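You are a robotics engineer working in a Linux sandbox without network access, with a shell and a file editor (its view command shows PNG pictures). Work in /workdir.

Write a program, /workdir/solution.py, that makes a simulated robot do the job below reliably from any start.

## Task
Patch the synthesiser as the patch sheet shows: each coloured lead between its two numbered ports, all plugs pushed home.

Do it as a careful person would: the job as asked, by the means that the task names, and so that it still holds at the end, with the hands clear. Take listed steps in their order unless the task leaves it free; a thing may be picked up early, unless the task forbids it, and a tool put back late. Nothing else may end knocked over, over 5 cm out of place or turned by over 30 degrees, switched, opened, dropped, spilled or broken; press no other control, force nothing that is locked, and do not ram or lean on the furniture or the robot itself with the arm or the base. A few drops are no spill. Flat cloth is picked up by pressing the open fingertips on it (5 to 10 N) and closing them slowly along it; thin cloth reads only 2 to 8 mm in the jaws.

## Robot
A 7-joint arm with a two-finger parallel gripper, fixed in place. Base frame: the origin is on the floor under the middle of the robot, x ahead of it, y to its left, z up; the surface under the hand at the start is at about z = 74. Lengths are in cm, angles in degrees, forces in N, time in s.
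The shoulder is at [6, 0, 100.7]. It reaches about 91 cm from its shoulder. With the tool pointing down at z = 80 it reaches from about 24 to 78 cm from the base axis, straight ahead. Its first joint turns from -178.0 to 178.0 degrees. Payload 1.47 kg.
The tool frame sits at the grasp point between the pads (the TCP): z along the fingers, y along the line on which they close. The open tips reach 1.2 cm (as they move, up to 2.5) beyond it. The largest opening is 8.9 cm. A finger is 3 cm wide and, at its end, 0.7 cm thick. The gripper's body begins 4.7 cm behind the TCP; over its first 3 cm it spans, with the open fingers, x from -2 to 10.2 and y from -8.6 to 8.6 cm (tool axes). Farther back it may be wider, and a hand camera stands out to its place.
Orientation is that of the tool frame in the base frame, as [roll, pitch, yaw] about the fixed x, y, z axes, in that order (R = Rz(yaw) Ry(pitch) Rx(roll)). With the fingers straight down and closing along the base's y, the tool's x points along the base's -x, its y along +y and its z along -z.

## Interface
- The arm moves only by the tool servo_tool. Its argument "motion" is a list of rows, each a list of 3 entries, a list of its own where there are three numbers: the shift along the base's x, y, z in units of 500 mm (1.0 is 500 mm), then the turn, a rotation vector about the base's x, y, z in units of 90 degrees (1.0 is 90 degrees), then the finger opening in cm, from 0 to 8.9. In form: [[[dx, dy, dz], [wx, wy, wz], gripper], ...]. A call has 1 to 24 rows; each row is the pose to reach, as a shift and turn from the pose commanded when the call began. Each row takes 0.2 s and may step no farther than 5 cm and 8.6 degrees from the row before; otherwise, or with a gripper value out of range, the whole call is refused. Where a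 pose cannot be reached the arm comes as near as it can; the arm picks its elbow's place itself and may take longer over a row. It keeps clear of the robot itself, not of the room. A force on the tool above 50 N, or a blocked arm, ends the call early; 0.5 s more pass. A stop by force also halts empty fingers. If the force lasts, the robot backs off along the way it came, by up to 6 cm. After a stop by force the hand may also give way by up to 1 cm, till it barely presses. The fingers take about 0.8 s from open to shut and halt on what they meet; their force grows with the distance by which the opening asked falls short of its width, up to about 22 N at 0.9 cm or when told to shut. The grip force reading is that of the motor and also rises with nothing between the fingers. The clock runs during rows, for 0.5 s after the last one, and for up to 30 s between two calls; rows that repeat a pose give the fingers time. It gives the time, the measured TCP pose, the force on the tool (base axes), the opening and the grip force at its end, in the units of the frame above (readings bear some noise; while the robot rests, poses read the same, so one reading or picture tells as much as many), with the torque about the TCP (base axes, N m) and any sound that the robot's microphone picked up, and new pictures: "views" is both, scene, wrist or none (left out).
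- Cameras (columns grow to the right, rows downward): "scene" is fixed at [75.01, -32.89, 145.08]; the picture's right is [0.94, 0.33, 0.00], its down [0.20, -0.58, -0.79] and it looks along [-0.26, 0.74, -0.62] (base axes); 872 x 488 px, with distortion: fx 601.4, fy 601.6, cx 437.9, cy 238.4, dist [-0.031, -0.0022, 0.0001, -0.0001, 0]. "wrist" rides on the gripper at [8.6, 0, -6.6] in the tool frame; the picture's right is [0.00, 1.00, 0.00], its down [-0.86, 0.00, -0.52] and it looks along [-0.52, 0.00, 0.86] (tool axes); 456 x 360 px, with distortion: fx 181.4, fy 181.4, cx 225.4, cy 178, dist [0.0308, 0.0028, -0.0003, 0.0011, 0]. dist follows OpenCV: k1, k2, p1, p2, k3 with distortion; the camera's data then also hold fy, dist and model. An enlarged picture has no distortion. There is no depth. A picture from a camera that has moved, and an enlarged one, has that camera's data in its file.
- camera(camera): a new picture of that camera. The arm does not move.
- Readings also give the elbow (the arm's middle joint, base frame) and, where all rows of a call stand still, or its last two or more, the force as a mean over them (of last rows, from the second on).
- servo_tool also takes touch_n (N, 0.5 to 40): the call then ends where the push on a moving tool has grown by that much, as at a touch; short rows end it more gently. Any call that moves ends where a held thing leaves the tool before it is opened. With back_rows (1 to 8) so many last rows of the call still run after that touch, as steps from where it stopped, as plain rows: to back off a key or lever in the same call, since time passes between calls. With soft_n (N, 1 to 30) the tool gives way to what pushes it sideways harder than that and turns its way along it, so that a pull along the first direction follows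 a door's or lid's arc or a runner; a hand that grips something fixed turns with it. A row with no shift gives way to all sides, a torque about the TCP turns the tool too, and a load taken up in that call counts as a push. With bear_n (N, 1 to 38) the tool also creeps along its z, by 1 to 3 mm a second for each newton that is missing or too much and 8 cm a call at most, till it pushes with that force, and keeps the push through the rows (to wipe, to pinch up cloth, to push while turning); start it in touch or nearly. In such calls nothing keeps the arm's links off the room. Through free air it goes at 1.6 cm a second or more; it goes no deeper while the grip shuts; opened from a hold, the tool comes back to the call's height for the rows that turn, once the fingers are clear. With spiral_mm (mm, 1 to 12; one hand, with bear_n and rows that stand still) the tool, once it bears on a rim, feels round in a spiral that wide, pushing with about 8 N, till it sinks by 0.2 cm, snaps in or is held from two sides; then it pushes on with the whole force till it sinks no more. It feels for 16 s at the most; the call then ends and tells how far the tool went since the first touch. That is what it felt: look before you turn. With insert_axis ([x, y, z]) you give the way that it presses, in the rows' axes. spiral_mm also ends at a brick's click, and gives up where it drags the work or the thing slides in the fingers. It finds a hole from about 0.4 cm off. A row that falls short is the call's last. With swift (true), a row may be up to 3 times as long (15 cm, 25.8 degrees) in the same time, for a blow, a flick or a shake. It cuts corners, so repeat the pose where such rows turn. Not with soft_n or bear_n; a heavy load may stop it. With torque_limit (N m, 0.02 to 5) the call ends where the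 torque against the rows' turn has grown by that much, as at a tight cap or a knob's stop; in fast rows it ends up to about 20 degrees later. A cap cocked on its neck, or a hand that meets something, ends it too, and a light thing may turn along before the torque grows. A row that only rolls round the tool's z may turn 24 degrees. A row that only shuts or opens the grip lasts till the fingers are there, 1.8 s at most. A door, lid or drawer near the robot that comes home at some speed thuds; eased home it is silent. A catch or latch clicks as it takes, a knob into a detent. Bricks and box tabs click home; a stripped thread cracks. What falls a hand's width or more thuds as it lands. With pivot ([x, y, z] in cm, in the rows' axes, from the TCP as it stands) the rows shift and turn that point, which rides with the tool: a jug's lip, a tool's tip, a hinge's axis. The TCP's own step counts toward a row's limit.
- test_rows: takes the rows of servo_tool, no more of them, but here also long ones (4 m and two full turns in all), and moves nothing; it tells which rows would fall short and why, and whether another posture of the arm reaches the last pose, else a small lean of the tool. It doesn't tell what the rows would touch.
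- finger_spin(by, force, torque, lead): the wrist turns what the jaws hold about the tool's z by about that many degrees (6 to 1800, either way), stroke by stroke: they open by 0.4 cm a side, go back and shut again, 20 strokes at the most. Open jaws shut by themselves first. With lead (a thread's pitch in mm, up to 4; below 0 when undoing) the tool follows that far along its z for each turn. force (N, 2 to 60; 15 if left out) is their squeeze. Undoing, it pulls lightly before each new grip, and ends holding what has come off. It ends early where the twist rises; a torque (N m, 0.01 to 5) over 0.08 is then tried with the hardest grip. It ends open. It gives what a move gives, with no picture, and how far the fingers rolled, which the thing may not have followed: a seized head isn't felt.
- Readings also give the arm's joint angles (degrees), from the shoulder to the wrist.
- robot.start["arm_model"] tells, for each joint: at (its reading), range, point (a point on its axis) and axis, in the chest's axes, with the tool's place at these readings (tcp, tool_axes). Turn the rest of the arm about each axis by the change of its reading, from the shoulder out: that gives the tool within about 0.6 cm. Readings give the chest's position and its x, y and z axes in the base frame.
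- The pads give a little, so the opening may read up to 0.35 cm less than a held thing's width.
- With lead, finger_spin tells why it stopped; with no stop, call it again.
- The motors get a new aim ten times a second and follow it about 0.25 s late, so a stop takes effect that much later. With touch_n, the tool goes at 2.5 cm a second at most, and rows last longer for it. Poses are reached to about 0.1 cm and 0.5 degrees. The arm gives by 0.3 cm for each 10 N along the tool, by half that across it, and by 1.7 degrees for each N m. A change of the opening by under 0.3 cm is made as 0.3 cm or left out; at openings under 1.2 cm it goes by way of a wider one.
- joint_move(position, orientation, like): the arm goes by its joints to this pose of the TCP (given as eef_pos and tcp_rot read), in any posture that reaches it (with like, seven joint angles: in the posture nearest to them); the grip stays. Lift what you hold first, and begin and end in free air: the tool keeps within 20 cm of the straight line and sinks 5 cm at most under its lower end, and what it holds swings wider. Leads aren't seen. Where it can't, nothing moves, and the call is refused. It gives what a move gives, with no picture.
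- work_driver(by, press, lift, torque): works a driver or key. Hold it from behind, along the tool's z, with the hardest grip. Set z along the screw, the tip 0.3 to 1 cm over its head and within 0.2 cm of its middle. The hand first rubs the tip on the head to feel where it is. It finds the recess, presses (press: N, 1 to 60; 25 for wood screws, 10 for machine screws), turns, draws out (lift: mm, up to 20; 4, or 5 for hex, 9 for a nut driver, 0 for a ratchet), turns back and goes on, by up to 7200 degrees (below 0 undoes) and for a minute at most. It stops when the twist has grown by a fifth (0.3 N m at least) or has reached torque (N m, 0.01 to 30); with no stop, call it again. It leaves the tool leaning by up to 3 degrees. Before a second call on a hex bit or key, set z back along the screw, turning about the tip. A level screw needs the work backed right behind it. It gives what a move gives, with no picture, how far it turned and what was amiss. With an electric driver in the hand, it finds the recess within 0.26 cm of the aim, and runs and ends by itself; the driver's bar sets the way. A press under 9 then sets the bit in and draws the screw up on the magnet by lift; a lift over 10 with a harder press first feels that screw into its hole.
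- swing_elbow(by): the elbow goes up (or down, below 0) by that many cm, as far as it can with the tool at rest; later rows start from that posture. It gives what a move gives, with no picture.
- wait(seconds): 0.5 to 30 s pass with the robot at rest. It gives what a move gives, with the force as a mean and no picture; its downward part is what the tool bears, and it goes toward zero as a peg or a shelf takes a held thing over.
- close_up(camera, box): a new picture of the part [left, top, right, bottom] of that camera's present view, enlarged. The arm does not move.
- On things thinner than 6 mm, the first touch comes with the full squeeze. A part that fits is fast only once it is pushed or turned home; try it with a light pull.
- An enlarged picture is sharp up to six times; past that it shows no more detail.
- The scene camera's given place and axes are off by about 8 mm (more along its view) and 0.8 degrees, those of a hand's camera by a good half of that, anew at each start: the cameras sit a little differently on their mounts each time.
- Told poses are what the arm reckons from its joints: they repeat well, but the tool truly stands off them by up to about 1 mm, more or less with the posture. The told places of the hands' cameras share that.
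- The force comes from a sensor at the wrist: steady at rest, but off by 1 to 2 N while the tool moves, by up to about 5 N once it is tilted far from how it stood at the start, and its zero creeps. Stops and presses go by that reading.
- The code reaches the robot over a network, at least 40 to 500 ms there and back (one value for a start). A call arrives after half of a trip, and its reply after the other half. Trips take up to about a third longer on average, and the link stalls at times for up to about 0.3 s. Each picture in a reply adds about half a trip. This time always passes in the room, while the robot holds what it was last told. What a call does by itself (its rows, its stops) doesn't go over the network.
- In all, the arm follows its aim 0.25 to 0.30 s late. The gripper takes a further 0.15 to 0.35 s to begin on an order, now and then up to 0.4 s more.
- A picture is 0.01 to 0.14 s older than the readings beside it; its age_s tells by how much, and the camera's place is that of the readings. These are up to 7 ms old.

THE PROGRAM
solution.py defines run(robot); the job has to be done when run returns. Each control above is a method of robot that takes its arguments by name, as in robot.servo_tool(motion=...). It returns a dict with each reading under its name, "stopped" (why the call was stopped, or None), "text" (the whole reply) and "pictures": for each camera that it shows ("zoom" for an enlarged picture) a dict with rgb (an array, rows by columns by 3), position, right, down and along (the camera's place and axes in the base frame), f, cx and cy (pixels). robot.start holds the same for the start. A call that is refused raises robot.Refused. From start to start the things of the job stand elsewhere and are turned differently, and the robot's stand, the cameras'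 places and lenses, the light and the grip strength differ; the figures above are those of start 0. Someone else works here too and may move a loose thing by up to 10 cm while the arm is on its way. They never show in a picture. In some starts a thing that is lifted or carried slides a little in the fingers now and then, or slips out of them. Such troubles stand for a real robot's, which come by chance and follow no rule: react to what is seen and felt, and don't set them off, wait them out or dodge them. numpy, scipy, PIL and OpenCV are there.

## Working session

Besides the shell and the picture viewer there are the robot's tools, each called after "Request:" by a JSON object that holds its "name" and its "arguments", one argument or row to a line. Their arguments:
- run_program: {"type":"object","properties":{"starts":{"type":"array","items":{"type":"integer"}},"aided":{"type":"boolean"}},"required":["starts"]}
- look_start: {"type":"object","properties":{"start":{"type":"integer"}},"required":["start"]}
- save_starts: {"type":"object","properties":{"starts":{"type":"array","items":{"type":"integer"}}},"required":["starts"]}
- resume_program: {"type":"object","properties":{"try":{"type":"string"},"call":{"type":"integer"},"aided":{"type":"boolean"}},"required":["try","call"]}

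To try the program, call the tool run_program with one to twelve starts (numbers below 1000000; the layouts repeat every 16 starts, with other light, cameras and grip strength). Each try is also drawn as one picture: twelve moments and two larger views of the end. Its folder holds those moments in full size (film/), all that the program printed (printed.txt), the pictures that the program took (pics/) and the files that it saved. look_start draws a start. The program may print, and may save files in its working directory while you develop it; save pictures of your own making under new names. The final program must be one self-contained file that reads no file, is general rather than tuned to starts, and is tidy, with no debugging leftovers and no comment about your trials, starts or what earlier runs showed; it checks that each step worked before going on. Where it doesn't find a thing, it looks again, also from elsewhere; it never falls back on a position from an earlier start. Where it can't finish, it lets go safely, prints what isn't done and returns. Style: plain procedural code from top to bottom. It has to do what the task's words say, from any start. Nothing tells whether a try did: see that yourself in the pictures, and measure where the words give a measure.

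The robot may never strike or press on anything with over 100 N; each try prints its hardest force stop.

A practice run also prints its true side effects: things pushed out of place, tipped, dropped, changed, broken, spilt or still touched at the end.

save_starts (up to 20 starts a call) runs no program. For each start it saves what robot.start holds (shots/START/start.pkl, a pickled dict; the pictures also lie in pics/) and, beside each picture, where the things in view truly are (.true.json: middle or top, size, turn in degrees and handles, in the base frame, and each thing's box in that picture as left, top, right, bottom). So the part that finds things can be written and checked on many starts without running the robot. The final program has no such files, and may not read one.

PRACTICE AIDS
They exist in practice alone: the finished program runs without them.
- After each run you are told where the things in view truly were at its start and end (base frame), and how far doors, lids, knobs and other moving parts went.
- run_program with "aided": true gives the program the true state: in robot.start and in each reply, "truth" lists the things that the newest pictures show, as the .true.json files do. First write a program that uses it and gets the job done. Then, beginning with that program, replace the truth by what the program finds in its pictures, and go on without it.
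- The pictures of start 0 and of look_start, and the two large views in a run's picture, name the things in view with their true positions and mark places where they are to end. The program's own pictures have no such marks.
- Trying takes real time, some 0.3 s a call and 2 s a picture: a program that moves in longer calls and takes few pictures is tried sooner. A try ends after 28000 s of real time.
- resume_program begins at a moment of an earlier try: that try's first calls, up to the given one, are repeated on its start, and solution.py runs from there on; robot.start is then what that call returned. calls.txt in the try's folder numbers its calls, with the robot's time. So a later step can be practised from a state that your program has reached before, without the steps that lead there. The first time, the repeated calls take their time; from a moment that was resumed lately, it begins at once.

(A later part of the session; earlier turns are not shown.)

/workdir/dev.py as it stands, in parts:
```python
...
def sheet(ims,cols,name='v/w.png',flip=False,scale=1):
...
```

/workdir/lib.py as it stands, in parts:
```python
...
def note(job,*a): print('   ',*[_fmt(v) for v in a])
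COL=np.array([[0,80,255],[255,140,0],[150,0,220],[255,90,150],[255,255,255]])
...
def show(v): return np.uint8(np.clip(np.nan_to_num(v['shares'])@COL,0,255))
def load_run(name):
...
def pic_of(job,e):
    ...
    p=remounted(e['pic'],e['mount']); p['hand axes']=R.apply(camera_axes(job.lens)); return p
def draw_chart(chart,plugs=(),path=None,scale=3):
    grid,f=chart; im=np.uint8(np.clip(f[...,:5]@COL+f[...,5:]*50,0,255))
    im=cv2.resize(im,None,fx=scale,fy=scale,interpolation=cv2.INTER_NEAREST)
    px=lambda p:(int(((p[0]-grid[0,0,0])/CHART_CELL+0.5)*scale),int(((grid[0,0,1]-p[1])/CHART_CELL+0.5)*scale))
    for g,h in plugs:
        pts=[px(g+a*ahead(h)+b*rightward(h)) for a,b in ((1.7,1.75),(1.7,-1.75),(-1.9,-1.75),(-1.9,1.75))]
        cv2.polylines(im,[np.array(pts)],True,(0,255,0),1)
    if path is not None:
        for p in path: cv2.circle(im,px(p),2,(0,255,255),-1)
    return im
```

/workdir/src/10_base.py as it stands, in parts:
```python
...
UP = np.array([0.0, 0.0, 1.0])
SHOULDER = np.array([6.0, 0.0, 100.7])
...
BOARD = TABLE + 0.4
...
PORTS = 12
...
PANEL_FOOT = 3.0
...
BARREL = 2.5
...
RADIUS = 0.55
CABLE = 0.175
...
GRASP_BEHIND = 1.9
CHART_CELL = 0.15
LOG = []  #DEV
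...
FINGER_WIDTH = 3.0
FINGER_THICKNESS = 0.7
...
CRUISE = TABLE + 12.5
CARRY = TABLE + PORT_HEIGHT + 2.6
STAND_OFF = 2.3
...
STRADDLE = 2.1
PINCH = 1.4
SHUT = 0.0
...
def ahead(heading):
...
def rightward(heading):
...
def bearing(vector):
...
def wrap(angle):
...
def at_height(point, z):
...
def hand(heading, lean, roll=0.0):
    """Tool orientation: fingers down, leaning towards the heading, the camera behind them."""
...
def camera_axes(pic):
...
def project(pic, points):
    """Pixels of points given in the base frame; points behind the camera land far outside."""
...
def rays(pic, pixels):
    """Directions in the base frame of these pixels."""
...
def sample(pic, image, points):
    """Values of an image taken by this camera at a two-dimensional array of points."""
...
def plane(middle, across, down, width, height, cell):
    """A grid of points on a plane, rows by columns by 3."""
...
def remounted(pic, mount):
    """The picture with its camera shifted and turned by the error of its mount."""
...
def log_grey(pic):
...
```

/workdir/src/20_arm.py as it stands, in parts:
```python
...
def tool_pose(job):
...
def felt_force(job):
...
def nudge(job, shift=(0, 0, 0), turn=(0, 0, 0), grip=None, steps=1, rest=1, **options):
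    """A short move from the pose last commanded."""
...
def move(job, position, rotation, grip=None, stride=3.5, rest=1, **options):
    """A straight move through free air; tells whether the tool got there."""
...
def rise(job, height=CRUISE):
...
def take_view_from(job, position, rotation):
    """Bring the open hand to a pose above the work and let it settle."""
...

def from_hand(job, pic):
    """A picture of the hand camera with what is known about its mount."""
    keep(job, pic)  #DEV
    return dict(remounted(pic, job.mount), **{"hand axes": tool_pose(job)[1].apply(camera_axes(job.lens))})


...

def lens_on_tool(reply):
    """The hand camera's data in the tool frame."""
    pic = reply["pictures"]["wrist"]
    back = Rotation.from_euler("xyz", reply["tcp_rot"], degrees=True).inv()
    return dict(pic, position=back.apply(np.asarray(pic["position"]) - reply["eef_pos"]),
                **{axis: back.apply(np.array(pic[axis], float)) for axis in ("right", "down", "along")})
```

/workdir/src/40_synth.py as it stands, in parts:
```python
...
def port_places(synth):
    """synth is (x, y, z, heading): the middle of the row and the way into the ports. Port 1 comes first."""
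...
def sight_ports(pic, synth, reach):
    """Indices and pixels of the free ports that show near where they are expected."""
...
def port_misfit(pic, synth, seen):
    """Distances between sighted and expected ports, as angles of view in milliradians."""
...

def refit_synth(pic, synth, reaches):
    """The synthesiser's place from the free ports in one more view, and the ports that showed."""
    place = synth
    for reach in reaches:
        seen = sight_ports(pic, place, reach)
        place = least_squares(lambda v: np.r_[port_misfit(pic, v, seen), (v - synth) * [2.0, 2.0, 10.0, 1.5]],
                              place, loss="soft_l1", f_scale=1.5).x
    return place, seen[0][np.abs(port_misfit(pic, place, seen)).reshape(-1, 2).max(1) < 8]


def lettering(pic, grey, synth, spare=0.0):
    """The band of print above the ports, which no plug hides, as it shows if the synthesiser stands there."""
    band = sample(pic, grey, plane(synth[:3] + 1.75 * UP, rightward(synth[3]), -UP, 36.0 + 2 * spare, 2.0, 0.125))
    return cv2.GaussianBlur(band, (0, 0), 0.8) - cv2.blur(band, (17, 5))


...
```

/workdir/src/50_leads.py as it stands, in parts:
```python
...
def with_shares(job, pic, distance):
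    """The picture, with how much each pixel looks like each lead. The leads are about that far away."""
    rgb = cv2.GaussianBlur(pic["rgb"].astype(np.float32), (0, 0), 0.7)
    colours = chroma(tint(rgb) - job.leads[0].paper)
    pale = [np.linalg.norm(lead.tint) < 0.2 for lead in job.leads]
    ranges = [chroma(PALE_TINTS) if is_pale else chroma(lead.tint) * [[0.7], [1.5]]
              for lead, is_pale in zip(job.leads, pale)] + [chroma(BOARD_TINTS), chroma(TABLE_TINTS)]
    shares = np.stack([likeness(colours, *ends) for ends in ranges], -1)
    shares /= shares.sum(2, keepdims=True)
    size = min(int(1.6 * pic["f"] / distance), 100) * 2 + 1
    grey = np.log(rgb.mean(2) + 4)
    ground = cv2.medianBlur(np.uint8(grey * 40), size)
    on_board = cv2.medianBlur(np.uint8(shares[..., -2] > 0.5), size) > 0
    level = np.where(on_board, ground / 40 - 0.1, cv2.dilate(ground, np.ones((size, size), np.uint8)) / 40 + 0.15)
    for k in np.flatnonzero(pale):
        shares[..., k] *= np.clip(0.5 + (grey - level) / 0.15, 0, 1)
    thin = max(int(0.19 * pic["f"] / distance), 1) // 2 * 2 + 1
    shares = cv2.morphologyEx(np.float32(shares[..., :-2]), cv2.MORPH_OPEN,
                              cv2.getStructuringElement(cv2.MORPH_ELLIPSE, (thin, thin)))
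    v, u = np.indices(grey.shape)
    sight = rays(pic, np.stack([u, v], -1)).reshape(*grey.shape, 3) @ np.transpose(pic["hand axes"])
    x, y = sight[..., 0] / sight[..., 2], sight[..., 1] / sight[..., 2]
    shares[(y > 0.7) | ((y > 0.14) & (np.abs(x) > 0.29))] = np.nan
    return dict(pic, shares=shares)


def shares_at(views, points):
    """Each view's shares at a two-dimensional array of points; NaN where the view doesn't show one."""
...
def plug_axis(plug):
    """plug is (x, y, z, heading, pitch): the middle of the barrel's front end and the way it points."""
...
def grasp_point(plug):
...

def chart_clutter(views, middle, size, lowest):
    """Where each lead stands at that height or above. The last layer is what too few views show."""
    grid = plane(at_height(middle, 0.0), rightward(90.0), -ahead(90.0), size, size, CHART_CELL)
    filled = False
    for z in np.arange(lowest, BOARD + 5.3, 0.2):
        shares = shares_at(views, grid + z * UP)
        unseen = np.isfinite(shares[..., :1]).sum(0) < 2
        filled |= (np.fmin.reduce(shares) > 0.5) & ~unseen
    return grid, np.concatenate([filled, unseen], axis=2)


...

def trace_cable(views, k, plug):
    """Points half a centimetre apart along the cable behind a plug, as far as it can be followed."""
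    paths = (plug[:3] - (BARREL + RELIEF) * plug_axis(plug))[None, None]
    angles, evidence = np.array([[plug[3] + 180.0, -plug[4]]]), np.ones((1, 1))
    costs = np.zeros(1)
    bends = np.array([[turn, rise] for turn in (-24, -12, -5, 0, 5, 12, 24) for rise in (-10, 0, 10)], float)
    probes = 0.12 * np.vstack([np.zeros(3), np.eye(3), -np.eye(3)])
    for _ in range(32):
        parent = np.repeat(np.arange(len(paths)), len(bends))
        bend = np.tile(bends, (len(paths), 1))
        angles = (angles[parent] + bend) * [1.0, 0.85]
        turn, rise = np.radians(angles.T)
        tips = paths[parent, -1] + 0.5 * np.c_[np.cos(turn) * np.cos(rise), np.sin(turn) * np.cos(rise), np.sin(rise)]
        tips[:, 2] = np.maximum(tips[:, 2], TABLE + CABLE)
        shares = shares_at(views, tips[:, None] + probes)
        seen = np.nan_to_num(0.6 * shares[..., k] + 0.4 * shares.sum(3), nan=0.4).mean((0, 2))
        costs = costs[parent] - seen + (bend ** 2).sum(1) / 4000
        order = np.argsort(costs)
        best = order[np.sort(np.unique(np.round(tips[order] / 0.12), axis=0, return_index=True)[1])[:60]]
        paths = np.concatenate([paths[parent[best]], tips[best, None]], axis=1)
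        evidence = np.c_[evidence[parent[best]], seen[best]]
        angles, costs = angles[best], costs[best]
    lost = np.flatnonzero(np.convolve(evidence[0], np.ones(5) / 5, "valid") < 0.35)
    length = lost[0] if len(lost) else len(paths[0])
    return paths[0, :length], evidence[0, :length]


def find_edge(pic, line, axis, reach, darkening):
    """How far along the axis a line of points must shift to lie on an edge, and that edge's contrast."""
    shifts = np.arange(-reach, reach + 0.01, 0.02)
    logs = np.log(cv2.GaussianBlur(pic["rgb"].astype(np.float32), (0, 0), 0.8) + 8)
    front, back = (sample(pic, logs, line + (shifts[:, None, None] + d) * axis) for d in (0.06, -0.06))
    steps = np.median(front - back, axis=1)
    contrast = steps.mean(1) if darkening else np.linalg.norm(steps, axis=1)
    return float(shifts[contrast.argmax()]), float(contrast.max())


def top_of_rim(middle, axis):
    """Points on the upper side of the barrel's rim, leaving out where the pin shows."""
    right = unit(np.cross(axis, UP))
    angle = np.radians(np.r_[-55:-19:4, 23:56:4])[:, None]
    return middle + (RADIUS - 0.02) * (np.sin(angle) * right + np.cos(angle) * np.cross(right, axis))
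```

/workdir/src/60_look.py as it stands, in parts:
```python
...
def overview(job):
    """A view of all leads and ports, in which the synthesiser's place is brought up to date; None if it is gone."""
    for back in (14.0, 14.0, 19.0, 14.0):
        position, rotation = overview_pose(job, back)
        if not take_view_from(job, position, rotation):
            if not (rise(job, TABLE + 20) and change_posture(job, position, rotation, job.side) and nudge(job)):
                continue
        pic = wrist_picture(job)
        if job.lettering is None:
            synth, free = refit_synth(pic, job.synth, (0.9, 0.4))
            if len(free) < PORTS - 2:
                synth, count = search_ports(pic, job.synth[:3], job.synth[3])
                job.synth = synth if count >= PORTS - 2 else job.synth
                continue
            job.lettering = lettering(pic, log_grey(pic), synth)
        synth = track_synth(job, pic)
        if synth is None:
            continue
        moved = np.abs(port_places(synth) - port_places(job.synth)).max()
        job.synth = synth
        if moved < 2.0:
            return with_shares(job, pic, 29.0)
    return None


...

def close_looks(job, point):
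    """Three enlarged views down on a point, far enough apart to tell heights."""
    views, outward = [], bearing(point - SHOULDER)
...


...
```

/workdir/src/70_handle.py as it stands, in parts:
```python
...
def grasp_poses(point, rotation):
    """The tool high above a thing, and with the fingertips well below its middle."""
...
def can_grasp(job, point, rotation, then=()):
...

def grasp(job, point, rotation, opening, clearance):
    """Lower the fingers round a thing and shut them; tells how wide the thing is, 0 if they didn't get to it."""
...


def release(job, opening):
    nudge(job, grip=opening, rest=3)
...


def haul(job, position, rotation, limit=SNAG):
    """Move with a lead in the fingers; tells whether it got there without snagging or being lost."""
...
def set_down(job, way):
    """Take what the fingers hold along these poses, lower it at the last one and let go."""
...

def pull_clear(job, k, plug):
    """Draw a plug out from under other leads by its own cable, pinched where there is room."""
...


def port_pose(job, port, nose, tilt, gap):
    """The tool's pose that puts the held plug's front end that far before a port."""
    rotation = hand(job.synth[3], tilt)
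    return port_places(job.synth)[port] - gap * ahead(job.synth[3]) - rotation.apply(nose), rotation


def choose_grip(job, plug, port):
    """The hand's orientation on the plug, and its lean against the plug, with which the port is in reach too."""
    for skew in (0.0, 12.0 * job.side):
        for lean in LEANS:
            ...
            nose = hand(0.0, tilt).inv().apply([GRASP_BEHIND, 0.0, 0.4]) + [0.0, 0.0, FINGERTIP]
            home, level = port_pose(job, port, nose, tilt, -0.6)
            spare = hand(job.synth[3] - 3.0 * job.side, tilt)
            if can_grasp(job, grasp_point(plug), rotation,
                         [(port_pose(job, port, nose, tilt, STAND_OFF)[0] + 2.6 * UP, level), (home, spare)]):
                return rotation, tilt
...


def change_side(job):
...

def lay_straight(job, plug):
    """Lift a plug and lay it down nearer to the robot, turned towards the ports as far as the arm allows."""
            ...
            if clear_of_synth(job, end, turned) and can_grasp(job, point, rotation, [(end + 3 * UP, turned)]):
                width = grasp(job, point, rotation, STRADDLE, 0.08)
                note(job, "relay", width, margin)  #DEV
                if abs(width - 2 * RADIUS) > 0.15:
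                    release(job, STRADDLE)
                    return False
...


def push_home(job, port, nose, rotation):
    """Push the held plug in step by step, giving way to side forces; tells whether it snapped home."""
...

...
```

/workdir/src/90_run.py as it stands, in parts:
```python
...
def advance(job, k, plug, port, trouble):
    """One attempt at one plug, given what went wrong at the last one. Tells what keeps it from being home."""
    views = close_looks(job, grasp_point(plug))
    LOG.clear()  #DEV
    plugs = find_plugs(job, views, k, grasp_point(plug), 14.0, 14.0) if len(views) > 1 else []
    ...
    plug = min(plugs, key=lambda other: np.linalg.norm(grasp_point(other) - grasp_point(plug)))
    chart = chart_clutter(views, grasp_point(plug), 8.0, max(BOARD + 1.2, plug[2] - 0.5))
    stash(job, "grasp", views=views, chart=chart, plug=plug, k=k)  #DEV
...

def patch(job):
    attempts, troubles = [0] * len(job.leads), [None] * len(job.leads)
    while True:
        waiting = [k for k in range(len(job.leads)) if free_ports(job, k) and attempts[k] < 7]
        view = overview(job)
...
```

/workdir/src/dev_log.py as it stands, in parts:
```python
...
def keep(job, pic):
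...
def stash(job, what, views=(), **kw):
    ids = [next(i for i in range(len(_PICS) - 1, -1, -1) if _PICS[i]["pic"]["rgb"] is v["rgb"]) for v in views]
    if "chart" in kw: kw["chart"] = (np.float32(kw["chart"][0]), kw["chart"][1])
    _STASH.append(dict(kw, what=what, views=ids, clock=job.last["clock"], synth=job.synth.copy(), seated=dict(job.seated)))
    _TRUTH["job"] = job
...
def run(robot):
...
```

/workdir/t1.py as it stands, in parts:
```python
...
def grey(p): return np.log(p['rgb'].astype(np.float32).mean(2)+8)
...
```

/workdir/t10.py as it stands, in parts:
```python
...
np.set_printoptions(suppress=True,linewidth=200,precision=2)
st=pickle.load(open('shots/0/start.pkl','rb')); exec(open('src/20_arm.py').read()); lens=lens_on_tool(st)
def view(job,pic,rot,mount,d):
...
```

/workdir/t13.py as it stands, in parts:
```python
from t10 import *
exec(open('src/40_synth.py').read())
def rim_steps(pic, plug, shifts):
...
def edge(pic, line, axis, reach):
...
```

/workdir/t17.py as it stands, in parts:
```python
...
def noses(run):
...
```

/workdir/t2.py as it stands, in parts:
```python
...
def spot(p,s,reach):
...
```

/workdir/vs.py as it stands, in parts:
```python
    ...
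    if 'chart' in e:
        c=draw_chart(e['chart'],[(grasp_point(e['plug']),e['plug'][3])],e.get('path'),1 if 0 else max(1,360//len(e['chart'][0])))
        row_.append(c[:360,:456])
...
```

```bash
cd /workdir
python3 - <<'E'
def sub(f,a,b):
    s=open(f).read(); assert s.count(a)==1,(f,a,s.count(a)); open(f,'w').write(s.replace(a,b))
def between(f,a,b,new):
    s=open(f).read(); i=s.index(a); j=s.index(b,i) if b else len(s); open(f,'w').write(s[:i]+new+s[j:])
between('src/20_arm.py','def from_hand','def lens_on_tool','''def at_pose(pic, lens, position, rotation):
    """The picture with the camera's place for this pose of the tool."""
    return dict(pic, position=position + rotation.apply(lens["position"]),
                **{axis: rotation.apply(lens[axis]) for axis in ("right", "down", "along")})


def from_hand(job, pic):
    """A picture of the hand camera with what is known about its mount."""
    keep(job, pic)  #DEV
    return dict(remounted(pic, job.mount), **{"hand axes": camera_axes(pic)})


def wrist_picture(job):
    reply = job.robot.camera(camera="wrist")
    job.lens = lens_on_tool(reply)
    return from_hand(job, reply["pictures"]["wrist"])


def wrist_close_up(job, point, times):
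    """An enlarged picture of the hand camera round a point in the base frame."""
    pic = remounted(at_pose(job.lens, job.lens, *tool_pose(job)), job.mount)
    size = np.array(pic["rgb"].shape[1::-1], float)
    corner = np.clip(project(pic, point) - size / times / 2, 0, size - size / times)
    box = [int(round(v)) for v in (*corner, *(corner + size / times))]
    return from_hand(job, job.robot.close_up(camera="wrist", box=box)["pictures"]["zoom"])


''')
sub('src/20_arm.py','''    return dict(remounted(pic, job.mount), **{"hand axes": camera_axes(pic)})
''','''    return remounted(pic, job.mount)
''')
sub('src/50_leads.py','''    sight = rays(pic, np.stack([u, v], -1)).reshape(*grey.shape, 3) @ np.transpose(pic["hand axes"])''',
'''    sight = rays(pic, np.stack([u, v], -1)).reshape(*grey.shape, 3) @ camera_axes(pic).T''')
between('src/50_leads.py','def chart_clutter','def trace_cable','''def chart_leads(views, middle, size):
    """Points (x, y, z, lead) of the leads that all views show over a square of the table, one for each spot."""
    grid = plane(at_height(middle, 0.0), rightward(90.0), -ahead(90.0), size, size, CHART_CELL)
    heights = np.arange(BOARD + CABLE, BOARD + 5.3, 0.2)
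    filled = np.array([shares_at(views, grid + z * UP).min(0) > 0.4 for z in heights])
    j, i, k = np.nonzero(filled.any(0))
    return np.c_[grid[j, i, :2], heights @ filled[:, j, i, k] / filled[:, j, i, k].sum(0), k]


def round_about(chart, k, point, heading):
    """The charted points ahead of, right of and above a point on lead k, leaving out the lead there."""
    local = (chart[:, :3] - point) @ np.transpose([ahead(heading), rightward(heading), UP])
    return local[(chart[:, 3] != k) | (np.abs(local[:, 1]) > 0.85) | (np.abs(local[:, 0]) > 2.6)]


def under_fingers(points, opening):
    """The area of these points that lies in the room of the fingers and between them."""
    room = np.array([FINGER_WIDTH / 2 + 0.25, opening / 2 + FINGER_THICKNESS + 0.2])
    return np.all(np.abs(points[..., :2]) < room, axis=-1).sum(-1) * CHART_CELL ** 2


def way_in(hanging, heading):
    """The shift from a grasp to the nearest place where the shut fingers come down beside what hangs over it."""
    shifts = plane(-0.75 * ahead(0.0), ahead(0.0), ahead(90.0), 6.5, 6.0, 0.25).reshape(-1, 3)
    costs = 6 * under_fingers(hanging - shifts[:, None], SHUT) + np.linalg.norm(shifts, axis=1)
    along, aside, _ = shifts[np.argmin(costs + shifts[:, 0].clip(0))]
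    return along * ahead(heading) + aside * rightward(heading)


''')
between('src/50_leads.py','def find_edge','def top_of_rim','''def find_edge(pic, line, axis, reach, darkening=False):
    """How far along the axis a line of points must shift for both its halves to lie on an edge, and the contrast."""
    shifts = np.arange(-reach, reach + 0.01, 0.02)
    logs = np.log(cv2.GaussianBlur(pic["rgb"].astype(np.float32), (0, 0), 0.8) + 8)
    front, back = (sample(pic, logs, line + (shifts[:, None, None] + d) * axis) for d in (0.06, -0.06))
    steps = (front - back).reshape(len(shifts), 2, -1, 3).mean(2)
    contrast = (steps.mean(2) if darkening else np.linalg.norm(steps, axis=2)).min(1)
    return float(shifts[contrast.argmax()]), float(contrast.max())


''')
sub('src/50_leads.py','np.r_[-55:-19:4, 23:56:4]','np.r_[-55:-22:4, 23:56:4]')
between('src/40_synth.py','def refit_synth','def lettering','''def refit_synth(pic, synth):
    """The synthesiser's place on the table from the ports in one more view, and how many of them fit."""
    place = synth
    for reach in (0.9, 0.4):
        seen = sight_ports(pic, place, reach)
        place = least_squares(lambda v: np.r_[port_misfit(pic, v, seen), (v - synth) * [1.0, 1.0, 50.0, 0.5]],
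                              place, loss="soft_l1", f_scale=1.5).x
    return place, np.sum(np.abs(port_misfit(pic, place, seen)).reshape(-1, 2).max(1) < 8)


def sight_ring(pic, place, heading):
    """The middle of the bright ring round a port's hole near that place, or None if it doesn't show."""
    r = np.hypot(*np.mgrid[-20:21, -20:21]) * 0.025
    bright, dark = (r > 0.21) & (r < 0.29), (r < 0.17) | ((r > 0.33) & (r < 0.5))
    grid = plane(place, rightward(heading), -UP, 1.8, 1.8, 0.025)
    score = cv2.matchTemplate(sample(pic, log_grey(pic), grid), np.float32(bright / bright.sum() - dark / dark.sum()),
                              cv2.TM_CCOEFF_NORMED)
    j, i = np.unravel_index(score.argmax(), score.shape)
    return grid[j + 20, i + 20] if score[j, i] > 0.3 else None


''')
sub('src/60_look.py','''            synth, free = refit_synth(pic, job.synth, (0.9, 0.4))
            if len(free) < PORTS - 2:''','''            synth, count = refit_synth(pic, job.synth)
            if count < PORTS - 2:''')
between('src/60_look.py','def close_looks',None,'''def close_looks(job, point, times):
    """Three enlarged views down on a point, far enough apart to tell heights."""
    views, heading = [], bearing(point - SHOULDER) + 20 * job.side
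    rotation = hand(heading, 4.0)
    for back, aside in ((7.0, -7.0), (14.0, 0.5), (6.0, 7.0)):
        for farther in (0.0, 3.0, 6.0):
            eye = point - (back + farther) * ahead(heading) + aside * rightward(heading)
            if take_view_from(job, at_height(eye - rotation.apply(job.lens["position"]), CRUISE), rotation):
                pic = wrist_close_up(job, point, times)
                views.append(with_shares(job, pic, np.linalg.norm(point - pic["position"])))
                break
    return views


def sight_nose(job, pic, nose, axis):
    """Where the held plug's front end shows near where it should be, in the tool frame; None if it doesn't."""
    here, turned = tool_pose(job)
    pic = remounted(at_pose(pic, job.lens, here, turned), job.mount)
    middle, way, across = here + turned.apply(nose), turned.apply(axis), np.array([0.0, 1.0, 0.0])
    edges = [(*find_edge(pic, top_of_rim(middle + aside * turned.apply(across), way), way, 0.6), aside)
             for aside in np.arange(-0.24, 0.25, 0.03)]
    shift, contrast, aside = max(edges, key=lambda edge: edge[1])
    note(job, "nose", nose, shift, contrast, aside)  #DEV
    if contrast < 0.2 or abs(shift) > 0.45:
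        return None
    return nose + aside * across + shift * (0.25 * axis + 0.67 * np.cross(across, axis))


def held_view(job, nose):
    here, turned = tool_pose(job)
    return wrist_close_up(job, here + turned.apply(nose) + 0.5 * UP, 6.0)


def seat_gap(job, port):
    """How far the plug in a port stands out from home, by its shoulder against the panel's foot; None if hidden."""
    place, forward, right = port_places(job.synth)[port], ahead(job.synth[3]), rightward(job.synth[3])
    pic = wrist_close_up(job, place - forward, 4.0)
    aside = np.linspace(0.8, 2.0, 12)
    foot_shift, foot_contrast = find_edge(pic, place - PANEL_FOOT * UP + np.r_[-aside, aside][:, None] * right, forward, 0.4)
    shift, contrast = find_edge(pic, top_of_rim(place - (BARREL + 0.3) * forward, forward), forward, 0.8, True)
    note(job, "seat", port + 1, 0.3 - shift, contrast, "foot", foot_shift, foot_contrast)  #DEV
    return 0.3 - shift + foot_shift if min(contrast, foot_contrast) > 0.1 else None


''')
between('src/70_handle.py','def grasp(job','def release','''def grasp(job, point, rotation, entry, radius):
    """Bring the shut fingers in from the entry just over a round thing, open them, go down and take it.

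    Tells whether they hold something of that size."""
    (above, _), (low, _) = grasp_poses(point, rotation)
    slant = abs(rotation.apply([1.0, 0.0, 0.0])[2])
    over = low + (0.7 + radius + 0.25 + 0.6 * slant) * UP
    if not (move(job, above + entry, rotation, SHUT, rest=0) and move(job, low + entry + 6.0 * UP, rotation)):
        return False
    job.empty_force = felt_force(job)
    if not move(job, over + entry, rotation, touch_n=3):
        if tool_pose(job)[0][2] > over[2] + 0.5:
            return False
        over = at_height(over, tool_pose(job)[0][2] + 0.2)
    if entry.any() and not move(job, over, rotation, touch_n=3):
        return False
    nudge(job, grip=2 * radius + 1.0, rest=1)
    touched = not nudge(job, low - tool_pose(job)[0], steps=13, rest=0, touch_n=3)
    nudge(job, 0.08 * UP * (touched and radius > CABLE))
    depth = 0.7 + low[2] - tool_pose(job)[0][2] + slant * FINGER_WIDTH / 2
    note(job, "depth", depth, "entry", entry)  #DEV
    if depth < 0.15 - 2 * (RADIUS - radius):
        return False
    nudge(job, grip=SHUT, rest=3)
    note(job, "width", job.last["grip_width"])  #DEV
    return abs(job.last["grip_width"] - 2 * radius) < 0.13


''')
between('src/70_handle.py','def pull_clear','def port_pose','''def on_the_table(job, point):
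    offset = point - job.synth[:3]
    return abs(offset @ rightward(job.synth[3])) < 24.0 and -offset @ ahead(job.synth[3]) < 27.0


def pull_clear(job, k, plug):
    """Draw a plug out from among other leads by its own cable; tells whether there was room to try."""
    middle = at_height(plug[:3] - 8 * plug_axis(plug), BOARD + RADIUS)
    views = close_looks(job, middle, 1.5)
    if len(views) < 2:
        return False
    path, chart, spots = trace_cable(views, k, plug)[0][:19], chart_leads(views, middle, 22.0), []
    stash(job, "pull", views=views, chart=chart, path=path, plug=plug, k=k)  #DEV
    for i in range(4, len(path) - 2):
        along, shift = bearing(path[i - 2] - path[i + 2]), at_height(path[i] - grasp_point(plug), 0.0)
        points = round_about(chart, k, path[i], along)
        hanging, lying = points[points[:, 2] > 0.7], points[(points[:, 2] <= 0.7) & (points[:, 2] > -0.5)]
        cost = 0.15 * i + 6 * under_fingers(lying, PINCH) + under_fingers(hanging, PINCH)
        if cost < 4.5 and on_the_table(job, path[i] + shift):
            spots.append((cost, i, along, shift, way_in(hanging, along)))
    for _, i, along, shift, entry in sorted(spots):
        for turn in (0.0, 15.0 * job.side, 180.0):
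            rotation = hand(along + turn, 0.0)
            if can_grasp(job, path[i], rotation, [(grasp_poses(path[i], rotation)[1][0] + shift, rotation)]):
                note(job, "pinch", i, path[i], "shift", shift)  #DEV
                if grasp(job, path[i], rotation, entry, CABLE):
                    lifted = tool_pose(job)[0] + 0.8 * UP
                    if haul(job, lifted, rotation):
                        haul(job, lifted + shift, rotation)
                release(job, PINCH)
                return True
    return False


''')
sub('src/70_handle.py','''def port_pose(job, port, nose, tilt, gap):
    """The tool's pose that puts the held plug's front end that far before a port."""
    rotation = hand(job.synth[3], tilt)
    return port_places(job.synth)[port] - gap * ahead(job.synth[3]) - rotation.apply(nose), rotation
''','''def port_pose(job, place, nose, tilt, gap):
    """The tool's pose that puts the held plug's front end that far before a port."""
    rotation = hand(job.synth[3], tilt)
    return place - gap * ahead(job.synth[3]) - rotation.apply(nose), rotation
''')
sub('src/70_handle.py','''    for skew in (0.0, 12.0 * job.side):''','''    place = port_places(job.synth)[port]
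    for skew in (0.0, 12.0 * job.side):''')
sub('src/70_handle.py','home, level = port_pose(job, port, nose, tilt, -0.6)','home, level = port_pose(job, place, nose, tilt, -0.6)')
sub('src/70_handle.py','[(port_pose(job, port, nose, tilt, STAND_OFF)[0]','[(port_pose(job, place, nose, tilt, STAND_OFF)[0]')
sub('src/70_handle.py','def lay_straight(job, plug):','def lay_straight(job, plug, entry):')
sub('src/70_handle.py','''                width = grasp(job, point, rotation, STRADDLE, 0.08)
                note(job, "relay", width, margin)  #DEV
                if abs(width - 2 * RADIUS) > 0.15:
''','''                note(job, "relay", margin)  #DEV
                if not grasp(job, point, rotation, entry, RADIUS):
''')
between('src/70_handle.py','def push_home',None,'''def push_home(job, place, nose, rotation):
    """Push the held plug in step by step, giving way to side forces. Tells whether it snapped, and its depth."""
    forward = ahead(job.synth[3])
    frame = np.array([forward, rightward(job.synth[3]), UP])
    zero, snapped = felt_force(job), False

    def state():
        here, turned = tool_pose(job)
        return (here + turned.apply(nose) - place) @ forward, frame @ (felt_force(job) - zero), turned

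    if state()[0] < -1.5 and not nudge(job, (-0.7 - state()[0]) * forward, steps=10, rest=0, touch_n=6):
        if state()[0] < -1.0:
            nudge(job, rest=2, bear_n=8, spiral_mm=4, insert_axis=forward.tolist())
            note(job, "spiral", state()[0], state()[1])  #DEV
    for _ in range(30):
        depth, force, turned = state()
        limit = 11.0 if snapped or depth < -1.0 else 25.0
        snapped = snapped or "snap" in job.last["text"]
        note(job, "push", depth, force)  #DEV
        if -force[0] > (min(limit, 17.0) if snapped else limit) or depth > 0.9 or job.last["grip_width"] < 0.8:
            break
        nudge(job, 0.13 * forward + 0.03 * force[1:] @ frame[1:], 0.5 * (rotation * turned.inv()).as_rotvec(degrees=True),
              rest=2, pivot=turned.apply(nose).tolist())
    for _ in range(3):
        force = state()[1]
        if np.linalg.norm(force) < 4:
            break
        nudge(job, 0.022 * force @ frame, rest=2)
    return snapped, depth


def leave_port(job, port, rotation):
    """Let go of a plug in its port, lift the hand off it and see how far it stands out."""
    nudge(job, grip=STRADDLE - 0.2, rest=2)
    move(job, tool_pose(job)[0] + 3.5 * UP - 0.7 * ahead(job.synth[3]), rotation, rest=2)
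    return seat_gap(job, port)


def plug_in(job, plug, port, rotation, tilt, hanging):
    """Take a plug to a port and push it home. Tells what went wrong, if anything; the fingers end empty."""
    held = grasp(job, grasp_point(plug), rotation, way_in(hanging, plug[3]), RADIUS)
    here, turned = tool_pose(job)
    axis = hand(0.0, tilt).inv().apply(ahead(0.0))
    aimed = turned.inv().apply(grasp_point(plug) - here) * [1, 0, 1] + GRASP_BEHIND * axis
    note(job, "grip", job.last["grip_width"], here[2], aimed, tilt)  #DEV
    nose = sight_nose(job, held_view(job, aimed), aimed, axis) if held else None
    if nose is None:
        release(job, STRADDLE)
        return "no clean grip"
    place, forward = port_places(job.synth)[port], ahead(job.synth[3])
    before, level = port_pose(job, place, nose, tilt, STAND_OFF)
    over = before + (CARRY - place[2]) * UP
    way = [(here, turned)]
    if under_fingers(hanging - [2.0, 0.0, 0.0], SHUT) + under_fingers(hanging, SHUT) > 0.15:
        way.append((here - 3.5 * ahead(plug[3]) + 0.7 * UP, turned))
    near = max(5.0 - (place - way[-1][0]) @ forward, 0.0)
    way += [(at_height(way[-1][0] - near * forward, max(over[2], here[2] + 1.5)), turned), (over, level), (before, level)]
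    for leg in range(1, len(way)):
        if not haul(job, *way[leg]):
            if job.last["grip_width"] < 0.8:
                release(job, STRADDLE)
                return "slipped"
            set_down(job, way[leg - 1::-1])
            return "snagged"
    nudge(job)
    pic = held_view(job, nose)
    now, ring = sight_nose(job, pic, aimed, axis), sight_ring(pic, place, job.synth[3])
    note(job, "refit", None if ring is None else ring - place)  #DEV
    if now is None or np.linalg.norm(now - nose) > 0.25:
        set_down(job, way[-2::-1])
        return "slipped"
    place = (place if ring is None else ring) + 0.05 * UP
    move(job, *port_pose(job, place, now, tilt, STAND_OFF - 0.4), rest=2)
    snapped, depth = push_home(job, place, now, level)
    if not snapped and depth < -1.0:
        set_down(job, way[::-1])
        return "missed the port"
    gap = leave_port(job, port, level)
    note(job, "seated", port + 1, snapped, gap)  #DEV
    rise(job)
    return None


''')
between('src/90_run.py','    views = close_looks','    LOG.clear()','    views = close_looks(job, grasp_point(plug), 2.0)\n')
between('src/90_run.py','    chart = chart_clutter','def patch','''    chart = chart_leads(views, grasp_point(plug), 14.0)
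    stash(job, "grasp", views=views, chart=chart, plug=plug, k=k)  #DEV
    points = round_about(chart, k, grasp_point(plug), plug[3])
    hanging = points[points[:, 2] > 0.5]
    note(job, "way", under_fingers(hanging, STRADDLE), under_fingers(points[(points[:, 2] <= 0.5) & (points[:, 2] > -0.5)], STRADDLE))  #DEV
    if trouble in ("no clean grip", "snagged") and pull_clear(job, k, plug):
        return "drawn clear"
    grip = choose_grip(job, plug, port)
    if grip is None:
        change_side(job)
        grip = choose_grip(job, plug, port)
    if grip is None:
        if wrap(plug[3] - bearing(plug[:3] - SHOULDER)) * job.side < 0:
            change_side(job)
        moved = lay_straight(job, plug, way_in(hanging, plug[3])) or pull_clear(job, k, plug)
        return "laid straight" if moved else "out of reach"
    return plug_in(job, plug, port, *grip, hanging)


''')
sub('src/90_run.py','attempts[k] < 7','attempts[k] < 6')
sub('src/dev_log.py','''    if "chart" in kw: kw["chart"] = (np.float32(kw["chart"][0]), kw["chart"][1])
''','')
between('lib.py','def draw_chart',None,'''def draw_chart(chart,plug,path=None,size=14):
    sc=360/size; im=np.zeros((360,360,3),np.uint8); g=grasp_point(plug); c=g if path is None else g-6*ahead(plug[3])
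    px=lambda p:(int(180+sc*((p[:3]-c)@rightward(plug[3]))),int(180-sc*((p[:3]-c)@ahead(plug[3]))))
    for p in chart[np.argsort(chart[:,2])]: cv2.circle(im,px(p),2,(COL[int(p[3])]*(1 if p[2]>g[2]+0.5 else 0.45)).tolist(),-1)
    h=plug[3]; pts=[px(g+a*ahead(h)+b*rightward(h)) for a,b in ((1.5,1.75),(1.5,-1.75),(-1.5,-1.75),(-1.5,1.75))]
    cv2.polylines(im,[np.array(pts)],True,(0,255,0),1)
    if path is not None:
        for p in path: cv2.circle(im,px(p),2,(0,255,255),-1)
    return im
''')
sub('vs.py',"""c=draw_chart(e['chart'],[(grasp_point(e['plug']),e['plug'][3])],e.get('path'),1 if 0 else max(1,360//len(e['chart'][0])))""","""c=draw_chart(e['chart'],e['plug'],e.get('path'),22 if 'path' in e else 14)""")
E
./build.sh && cat > t21.py <<'E'
from lib import *
job,P,S=load_run('008_start0'); ims=[]
for i in (18,7,15,1):
    e=S[i]; job.synth=e['synth']; V=[with_shares(job,pic_of(job,P[j]),19) for j in e['views']]; pl=e['plug']
    t=time.time(); ch=chart_leads(V,grasp_point(pl),14); pts=round_about(ch,e['k'],grasp_point(pl),pl[3]); h=pts[pts[:,2]>0.5]; en=way_in(h,pl[3])
    print(i,len(ch),'%.1fs'%(time.time()-t),under_fingers(h,STRADDLE),en@ahead(pl[3]),en@rightward(pl[3]), way_in(h[:0],pl[3]))
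    ims+=[V[1]['rgb'][::-1,::-1],draw_chart(ch,pl)]
dev.sheet(ims,4,scale=0.7)
import t17
for n in t17.noses('008_start10')[:6]:
    j=n['job']; e=n['e']; j.mount=e['mount']; j.last=dict(eef_pos=e['pos'],tcp_rot=e['rot'])
    print(sight_nose(j,pic_of(j,e),n['nose'],hand(0,n['tilt']).inv().apply(ahead(0))))
E
python3 t21.py
```

```text
18 990 0.1s 1.3725 0.0 0.0 [0. 0. 0.]
7 859 0.1s 0.5625 0.0 0.0 [0. 0. 0.]
15 614 0.1s 1.3499999999999999 -1.25 0.75 [0. 0. 0.]
1 680 0.1s 0.20249999999999999 0.0 0.0 [0. 0. 0.]
    nose [-1.86, 0.0, 2.28] 0.00 0.45 0.09
[-1.86  0.09  2.28]
    nose [-1.81, 0.0, 2.93] 0.14 0.95 0.09
[-1.82  0.09  3.03]
    nose [-1.81, 0.0, 2.93] 0.16 0.73 0.09
[-1.82  0.09  3.04]
    nose [-1.91, 0.0, 2.9] 0.10 0.74 0.03
[-1.92  0.03  2.97]
    nose [-1.91, 0.0, 2.9] 0.12 0.69 0.06
[-1.92  0.06  2.99]
    nose [-1.89, 0.0, 2.47] 0.04 0.45 0.09
[-1.9   0.09  2.5 ]
```

View /workdir/v/w.png

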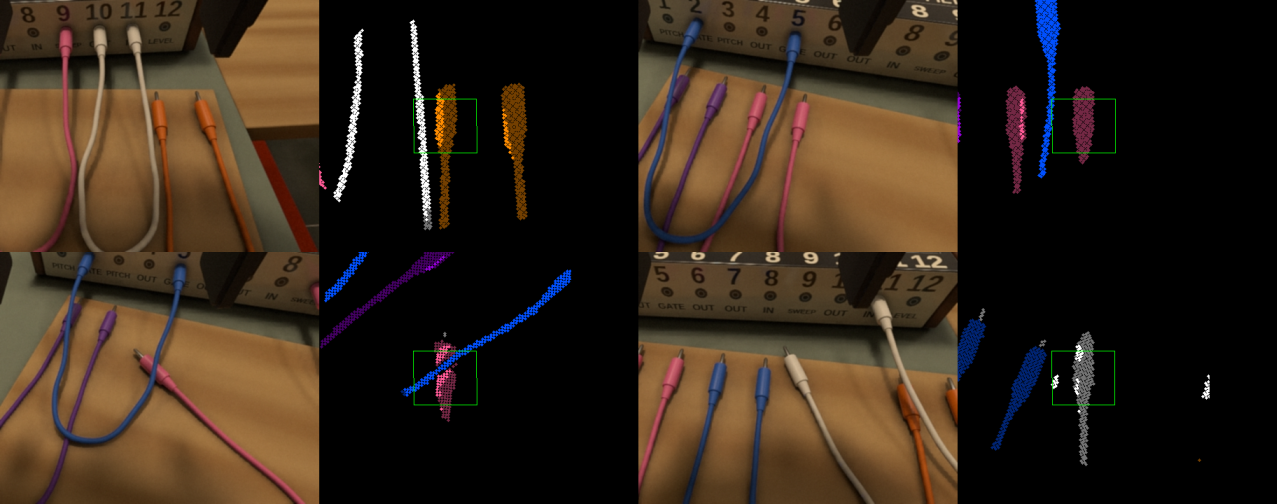

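```bash
cd /workdir && ls -la . src && wc -l src/*.py solution.py && cat build.sh
```

```text
.:
total 232
drwxr-xr-x  9 agent agent  4096 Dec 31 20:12 .
drwxr-xr-x 22 root  root   4096 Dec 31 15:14 ..
drwxr-xr-x  2 agent agent  4096 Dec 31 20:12 __pycache__
-rw-r--r--  1 agent agent  2426 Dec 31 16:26 ba.pkl
-rwxr-xr-x  1 agent agent   188 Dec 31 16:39 build.sh
-rw-r--r--  1 agent agent  1639 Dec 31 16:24 coarse.pkl
-rw-r--r--  1 agent agent  1994 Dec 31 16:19 dev.py
-rw-r--r--  1 agent agent  1263 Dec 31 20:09 ins.py
-rwxr-xr-x  1 agent agent   187 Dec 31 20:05 lg.sh
-rw-r--r--  1 agent agent  1668 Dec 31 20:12 lib.py
drwxr-xr-x  2 agent agent  4096 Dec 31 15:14 pics
drwxr-xr-x 26 agent agent  4096 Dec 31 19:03 runs
drwxr-xr-x 18 agent agent  4096 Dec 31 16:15 shots
-rw-r--r--  1 agent agent 62612 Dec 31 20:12 solution.py
drwxr-xr-x  2 agent agent  4096 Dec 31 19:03 src
drwxr-xr-x  3 agent agent  4096 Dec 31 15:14 start0
-rw-r--r--  1 agent agent  2045 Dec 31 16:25 t1.py
-rw-r--r--  1 agent agent  1640 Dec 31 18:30 t10.py
-rw-r--r--  1 agent agent  2418 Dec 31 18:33 t11.py
-rw-r--r--  1 agent agent   825 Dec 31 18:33 t12.py
-rw-r--r--  1 agent agent  1747 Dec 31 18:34 t13.py
-rw-r--r--  1 agent agent  1550 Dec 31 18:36 t14.py
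-rw-r--r--  1 agent agent   341 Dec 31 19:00 t15.py
-rw-r--r--  1 agent agent   627 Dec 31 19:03 t16.py
-rw-r--r--  1 agent agent  1507 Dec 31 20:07 t17.py
-rw-r--r--  1 agent agent   662 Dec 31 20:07 t18.py
-rw-r--r--  1 agent agent   481 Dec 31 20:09 t19.py
-rw-r--r--  1 agent agent  2464 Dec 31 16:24 t2.py
-rw-r--r--  1 agent agent  2691 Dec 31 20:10 t20.py
-rw-r--r--  1 agent agent   772 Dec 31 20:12 t21.py
-rw-r--r--  1 agent agent   965 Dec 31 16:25 t3.py
-rw-r--r--  1 agent agent  1354 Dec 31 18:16 t4.py
-rw-r--r--  1 agent agent   576 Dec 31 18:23 t5.py
-rw-r--r--  1 agent agent  1940 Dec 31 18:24 t6.py
-rw-r--r--  1 agent agent   765 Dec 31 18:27 t7.py
-rw-r--r--  1 agent agent   630 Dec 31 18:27 t7b.py
-rw-r--r--  1 agent agent   738 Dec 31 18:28 t7c.py
-rw-r--r--  1 agent agent   870 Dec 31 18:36 t8.py
-rw-r--r--  1 agent agent  1211 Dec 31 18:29 t9.py
drwxr-xr-x  2 agent agent  4096 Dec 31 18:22 v
-rw-r--r--  1 agent agent   944 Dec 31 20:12 vs.py

src:
total 96
drwxr-xr-x 2 agent agent  4096 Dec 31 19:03 .
drwxr-xr-x 9 agent agent  4096 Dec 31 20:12 ..
-rw-r--r-- 1 agent agent  5109 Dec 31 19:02 10_base.py
-rw-r--r-- 1 agent agent  4898 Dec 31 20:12 20_arm.py
-rw-r--r-- 1 agent agent  1571 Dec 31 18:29 25_board.py
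-rw-r--r-- 1 agent agent  4600 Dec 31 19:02 30_sheet.py
-rw-r--r-- 1 agent agent  8675 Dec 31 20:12 40_synth.py
-rw-r--r-- 1 agent agent 12733 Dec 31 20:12 50_leads.py
-rw-r--r-- 1 agent agent  5269 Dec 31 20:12 60_look.py
-rw-r--r-- 1 agent agent 11316 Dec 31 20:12 70_handle.py
-rw-r--r-- 1 agent agent  5118 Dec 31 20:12 90_run.py
-rw-r--r-- 1 agent agent  3323 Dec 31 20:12 dev_log.py
   150 src/10_base.py
   118 src/20_arm.py
    25 src/25_board.py
    73 src/30_sheet.py
   167 src/40_synth.py
   229 src/50_leads.py
   107 src/60_look.py
   242 src/70_handle.py
   101 src/90_run.py
    92 src/dev_log.py
  1304 solution.py
  2608 total
#!/bin/bash
cd /workdir
if [ "$1" = final ]; then cat src/[0-9]*.py | grep -v '#DEV$' > solution.py
else cat src/[0-9]*.py src/dev_*.py > solution.py; fi
python3 -m py_compile solution.py
```

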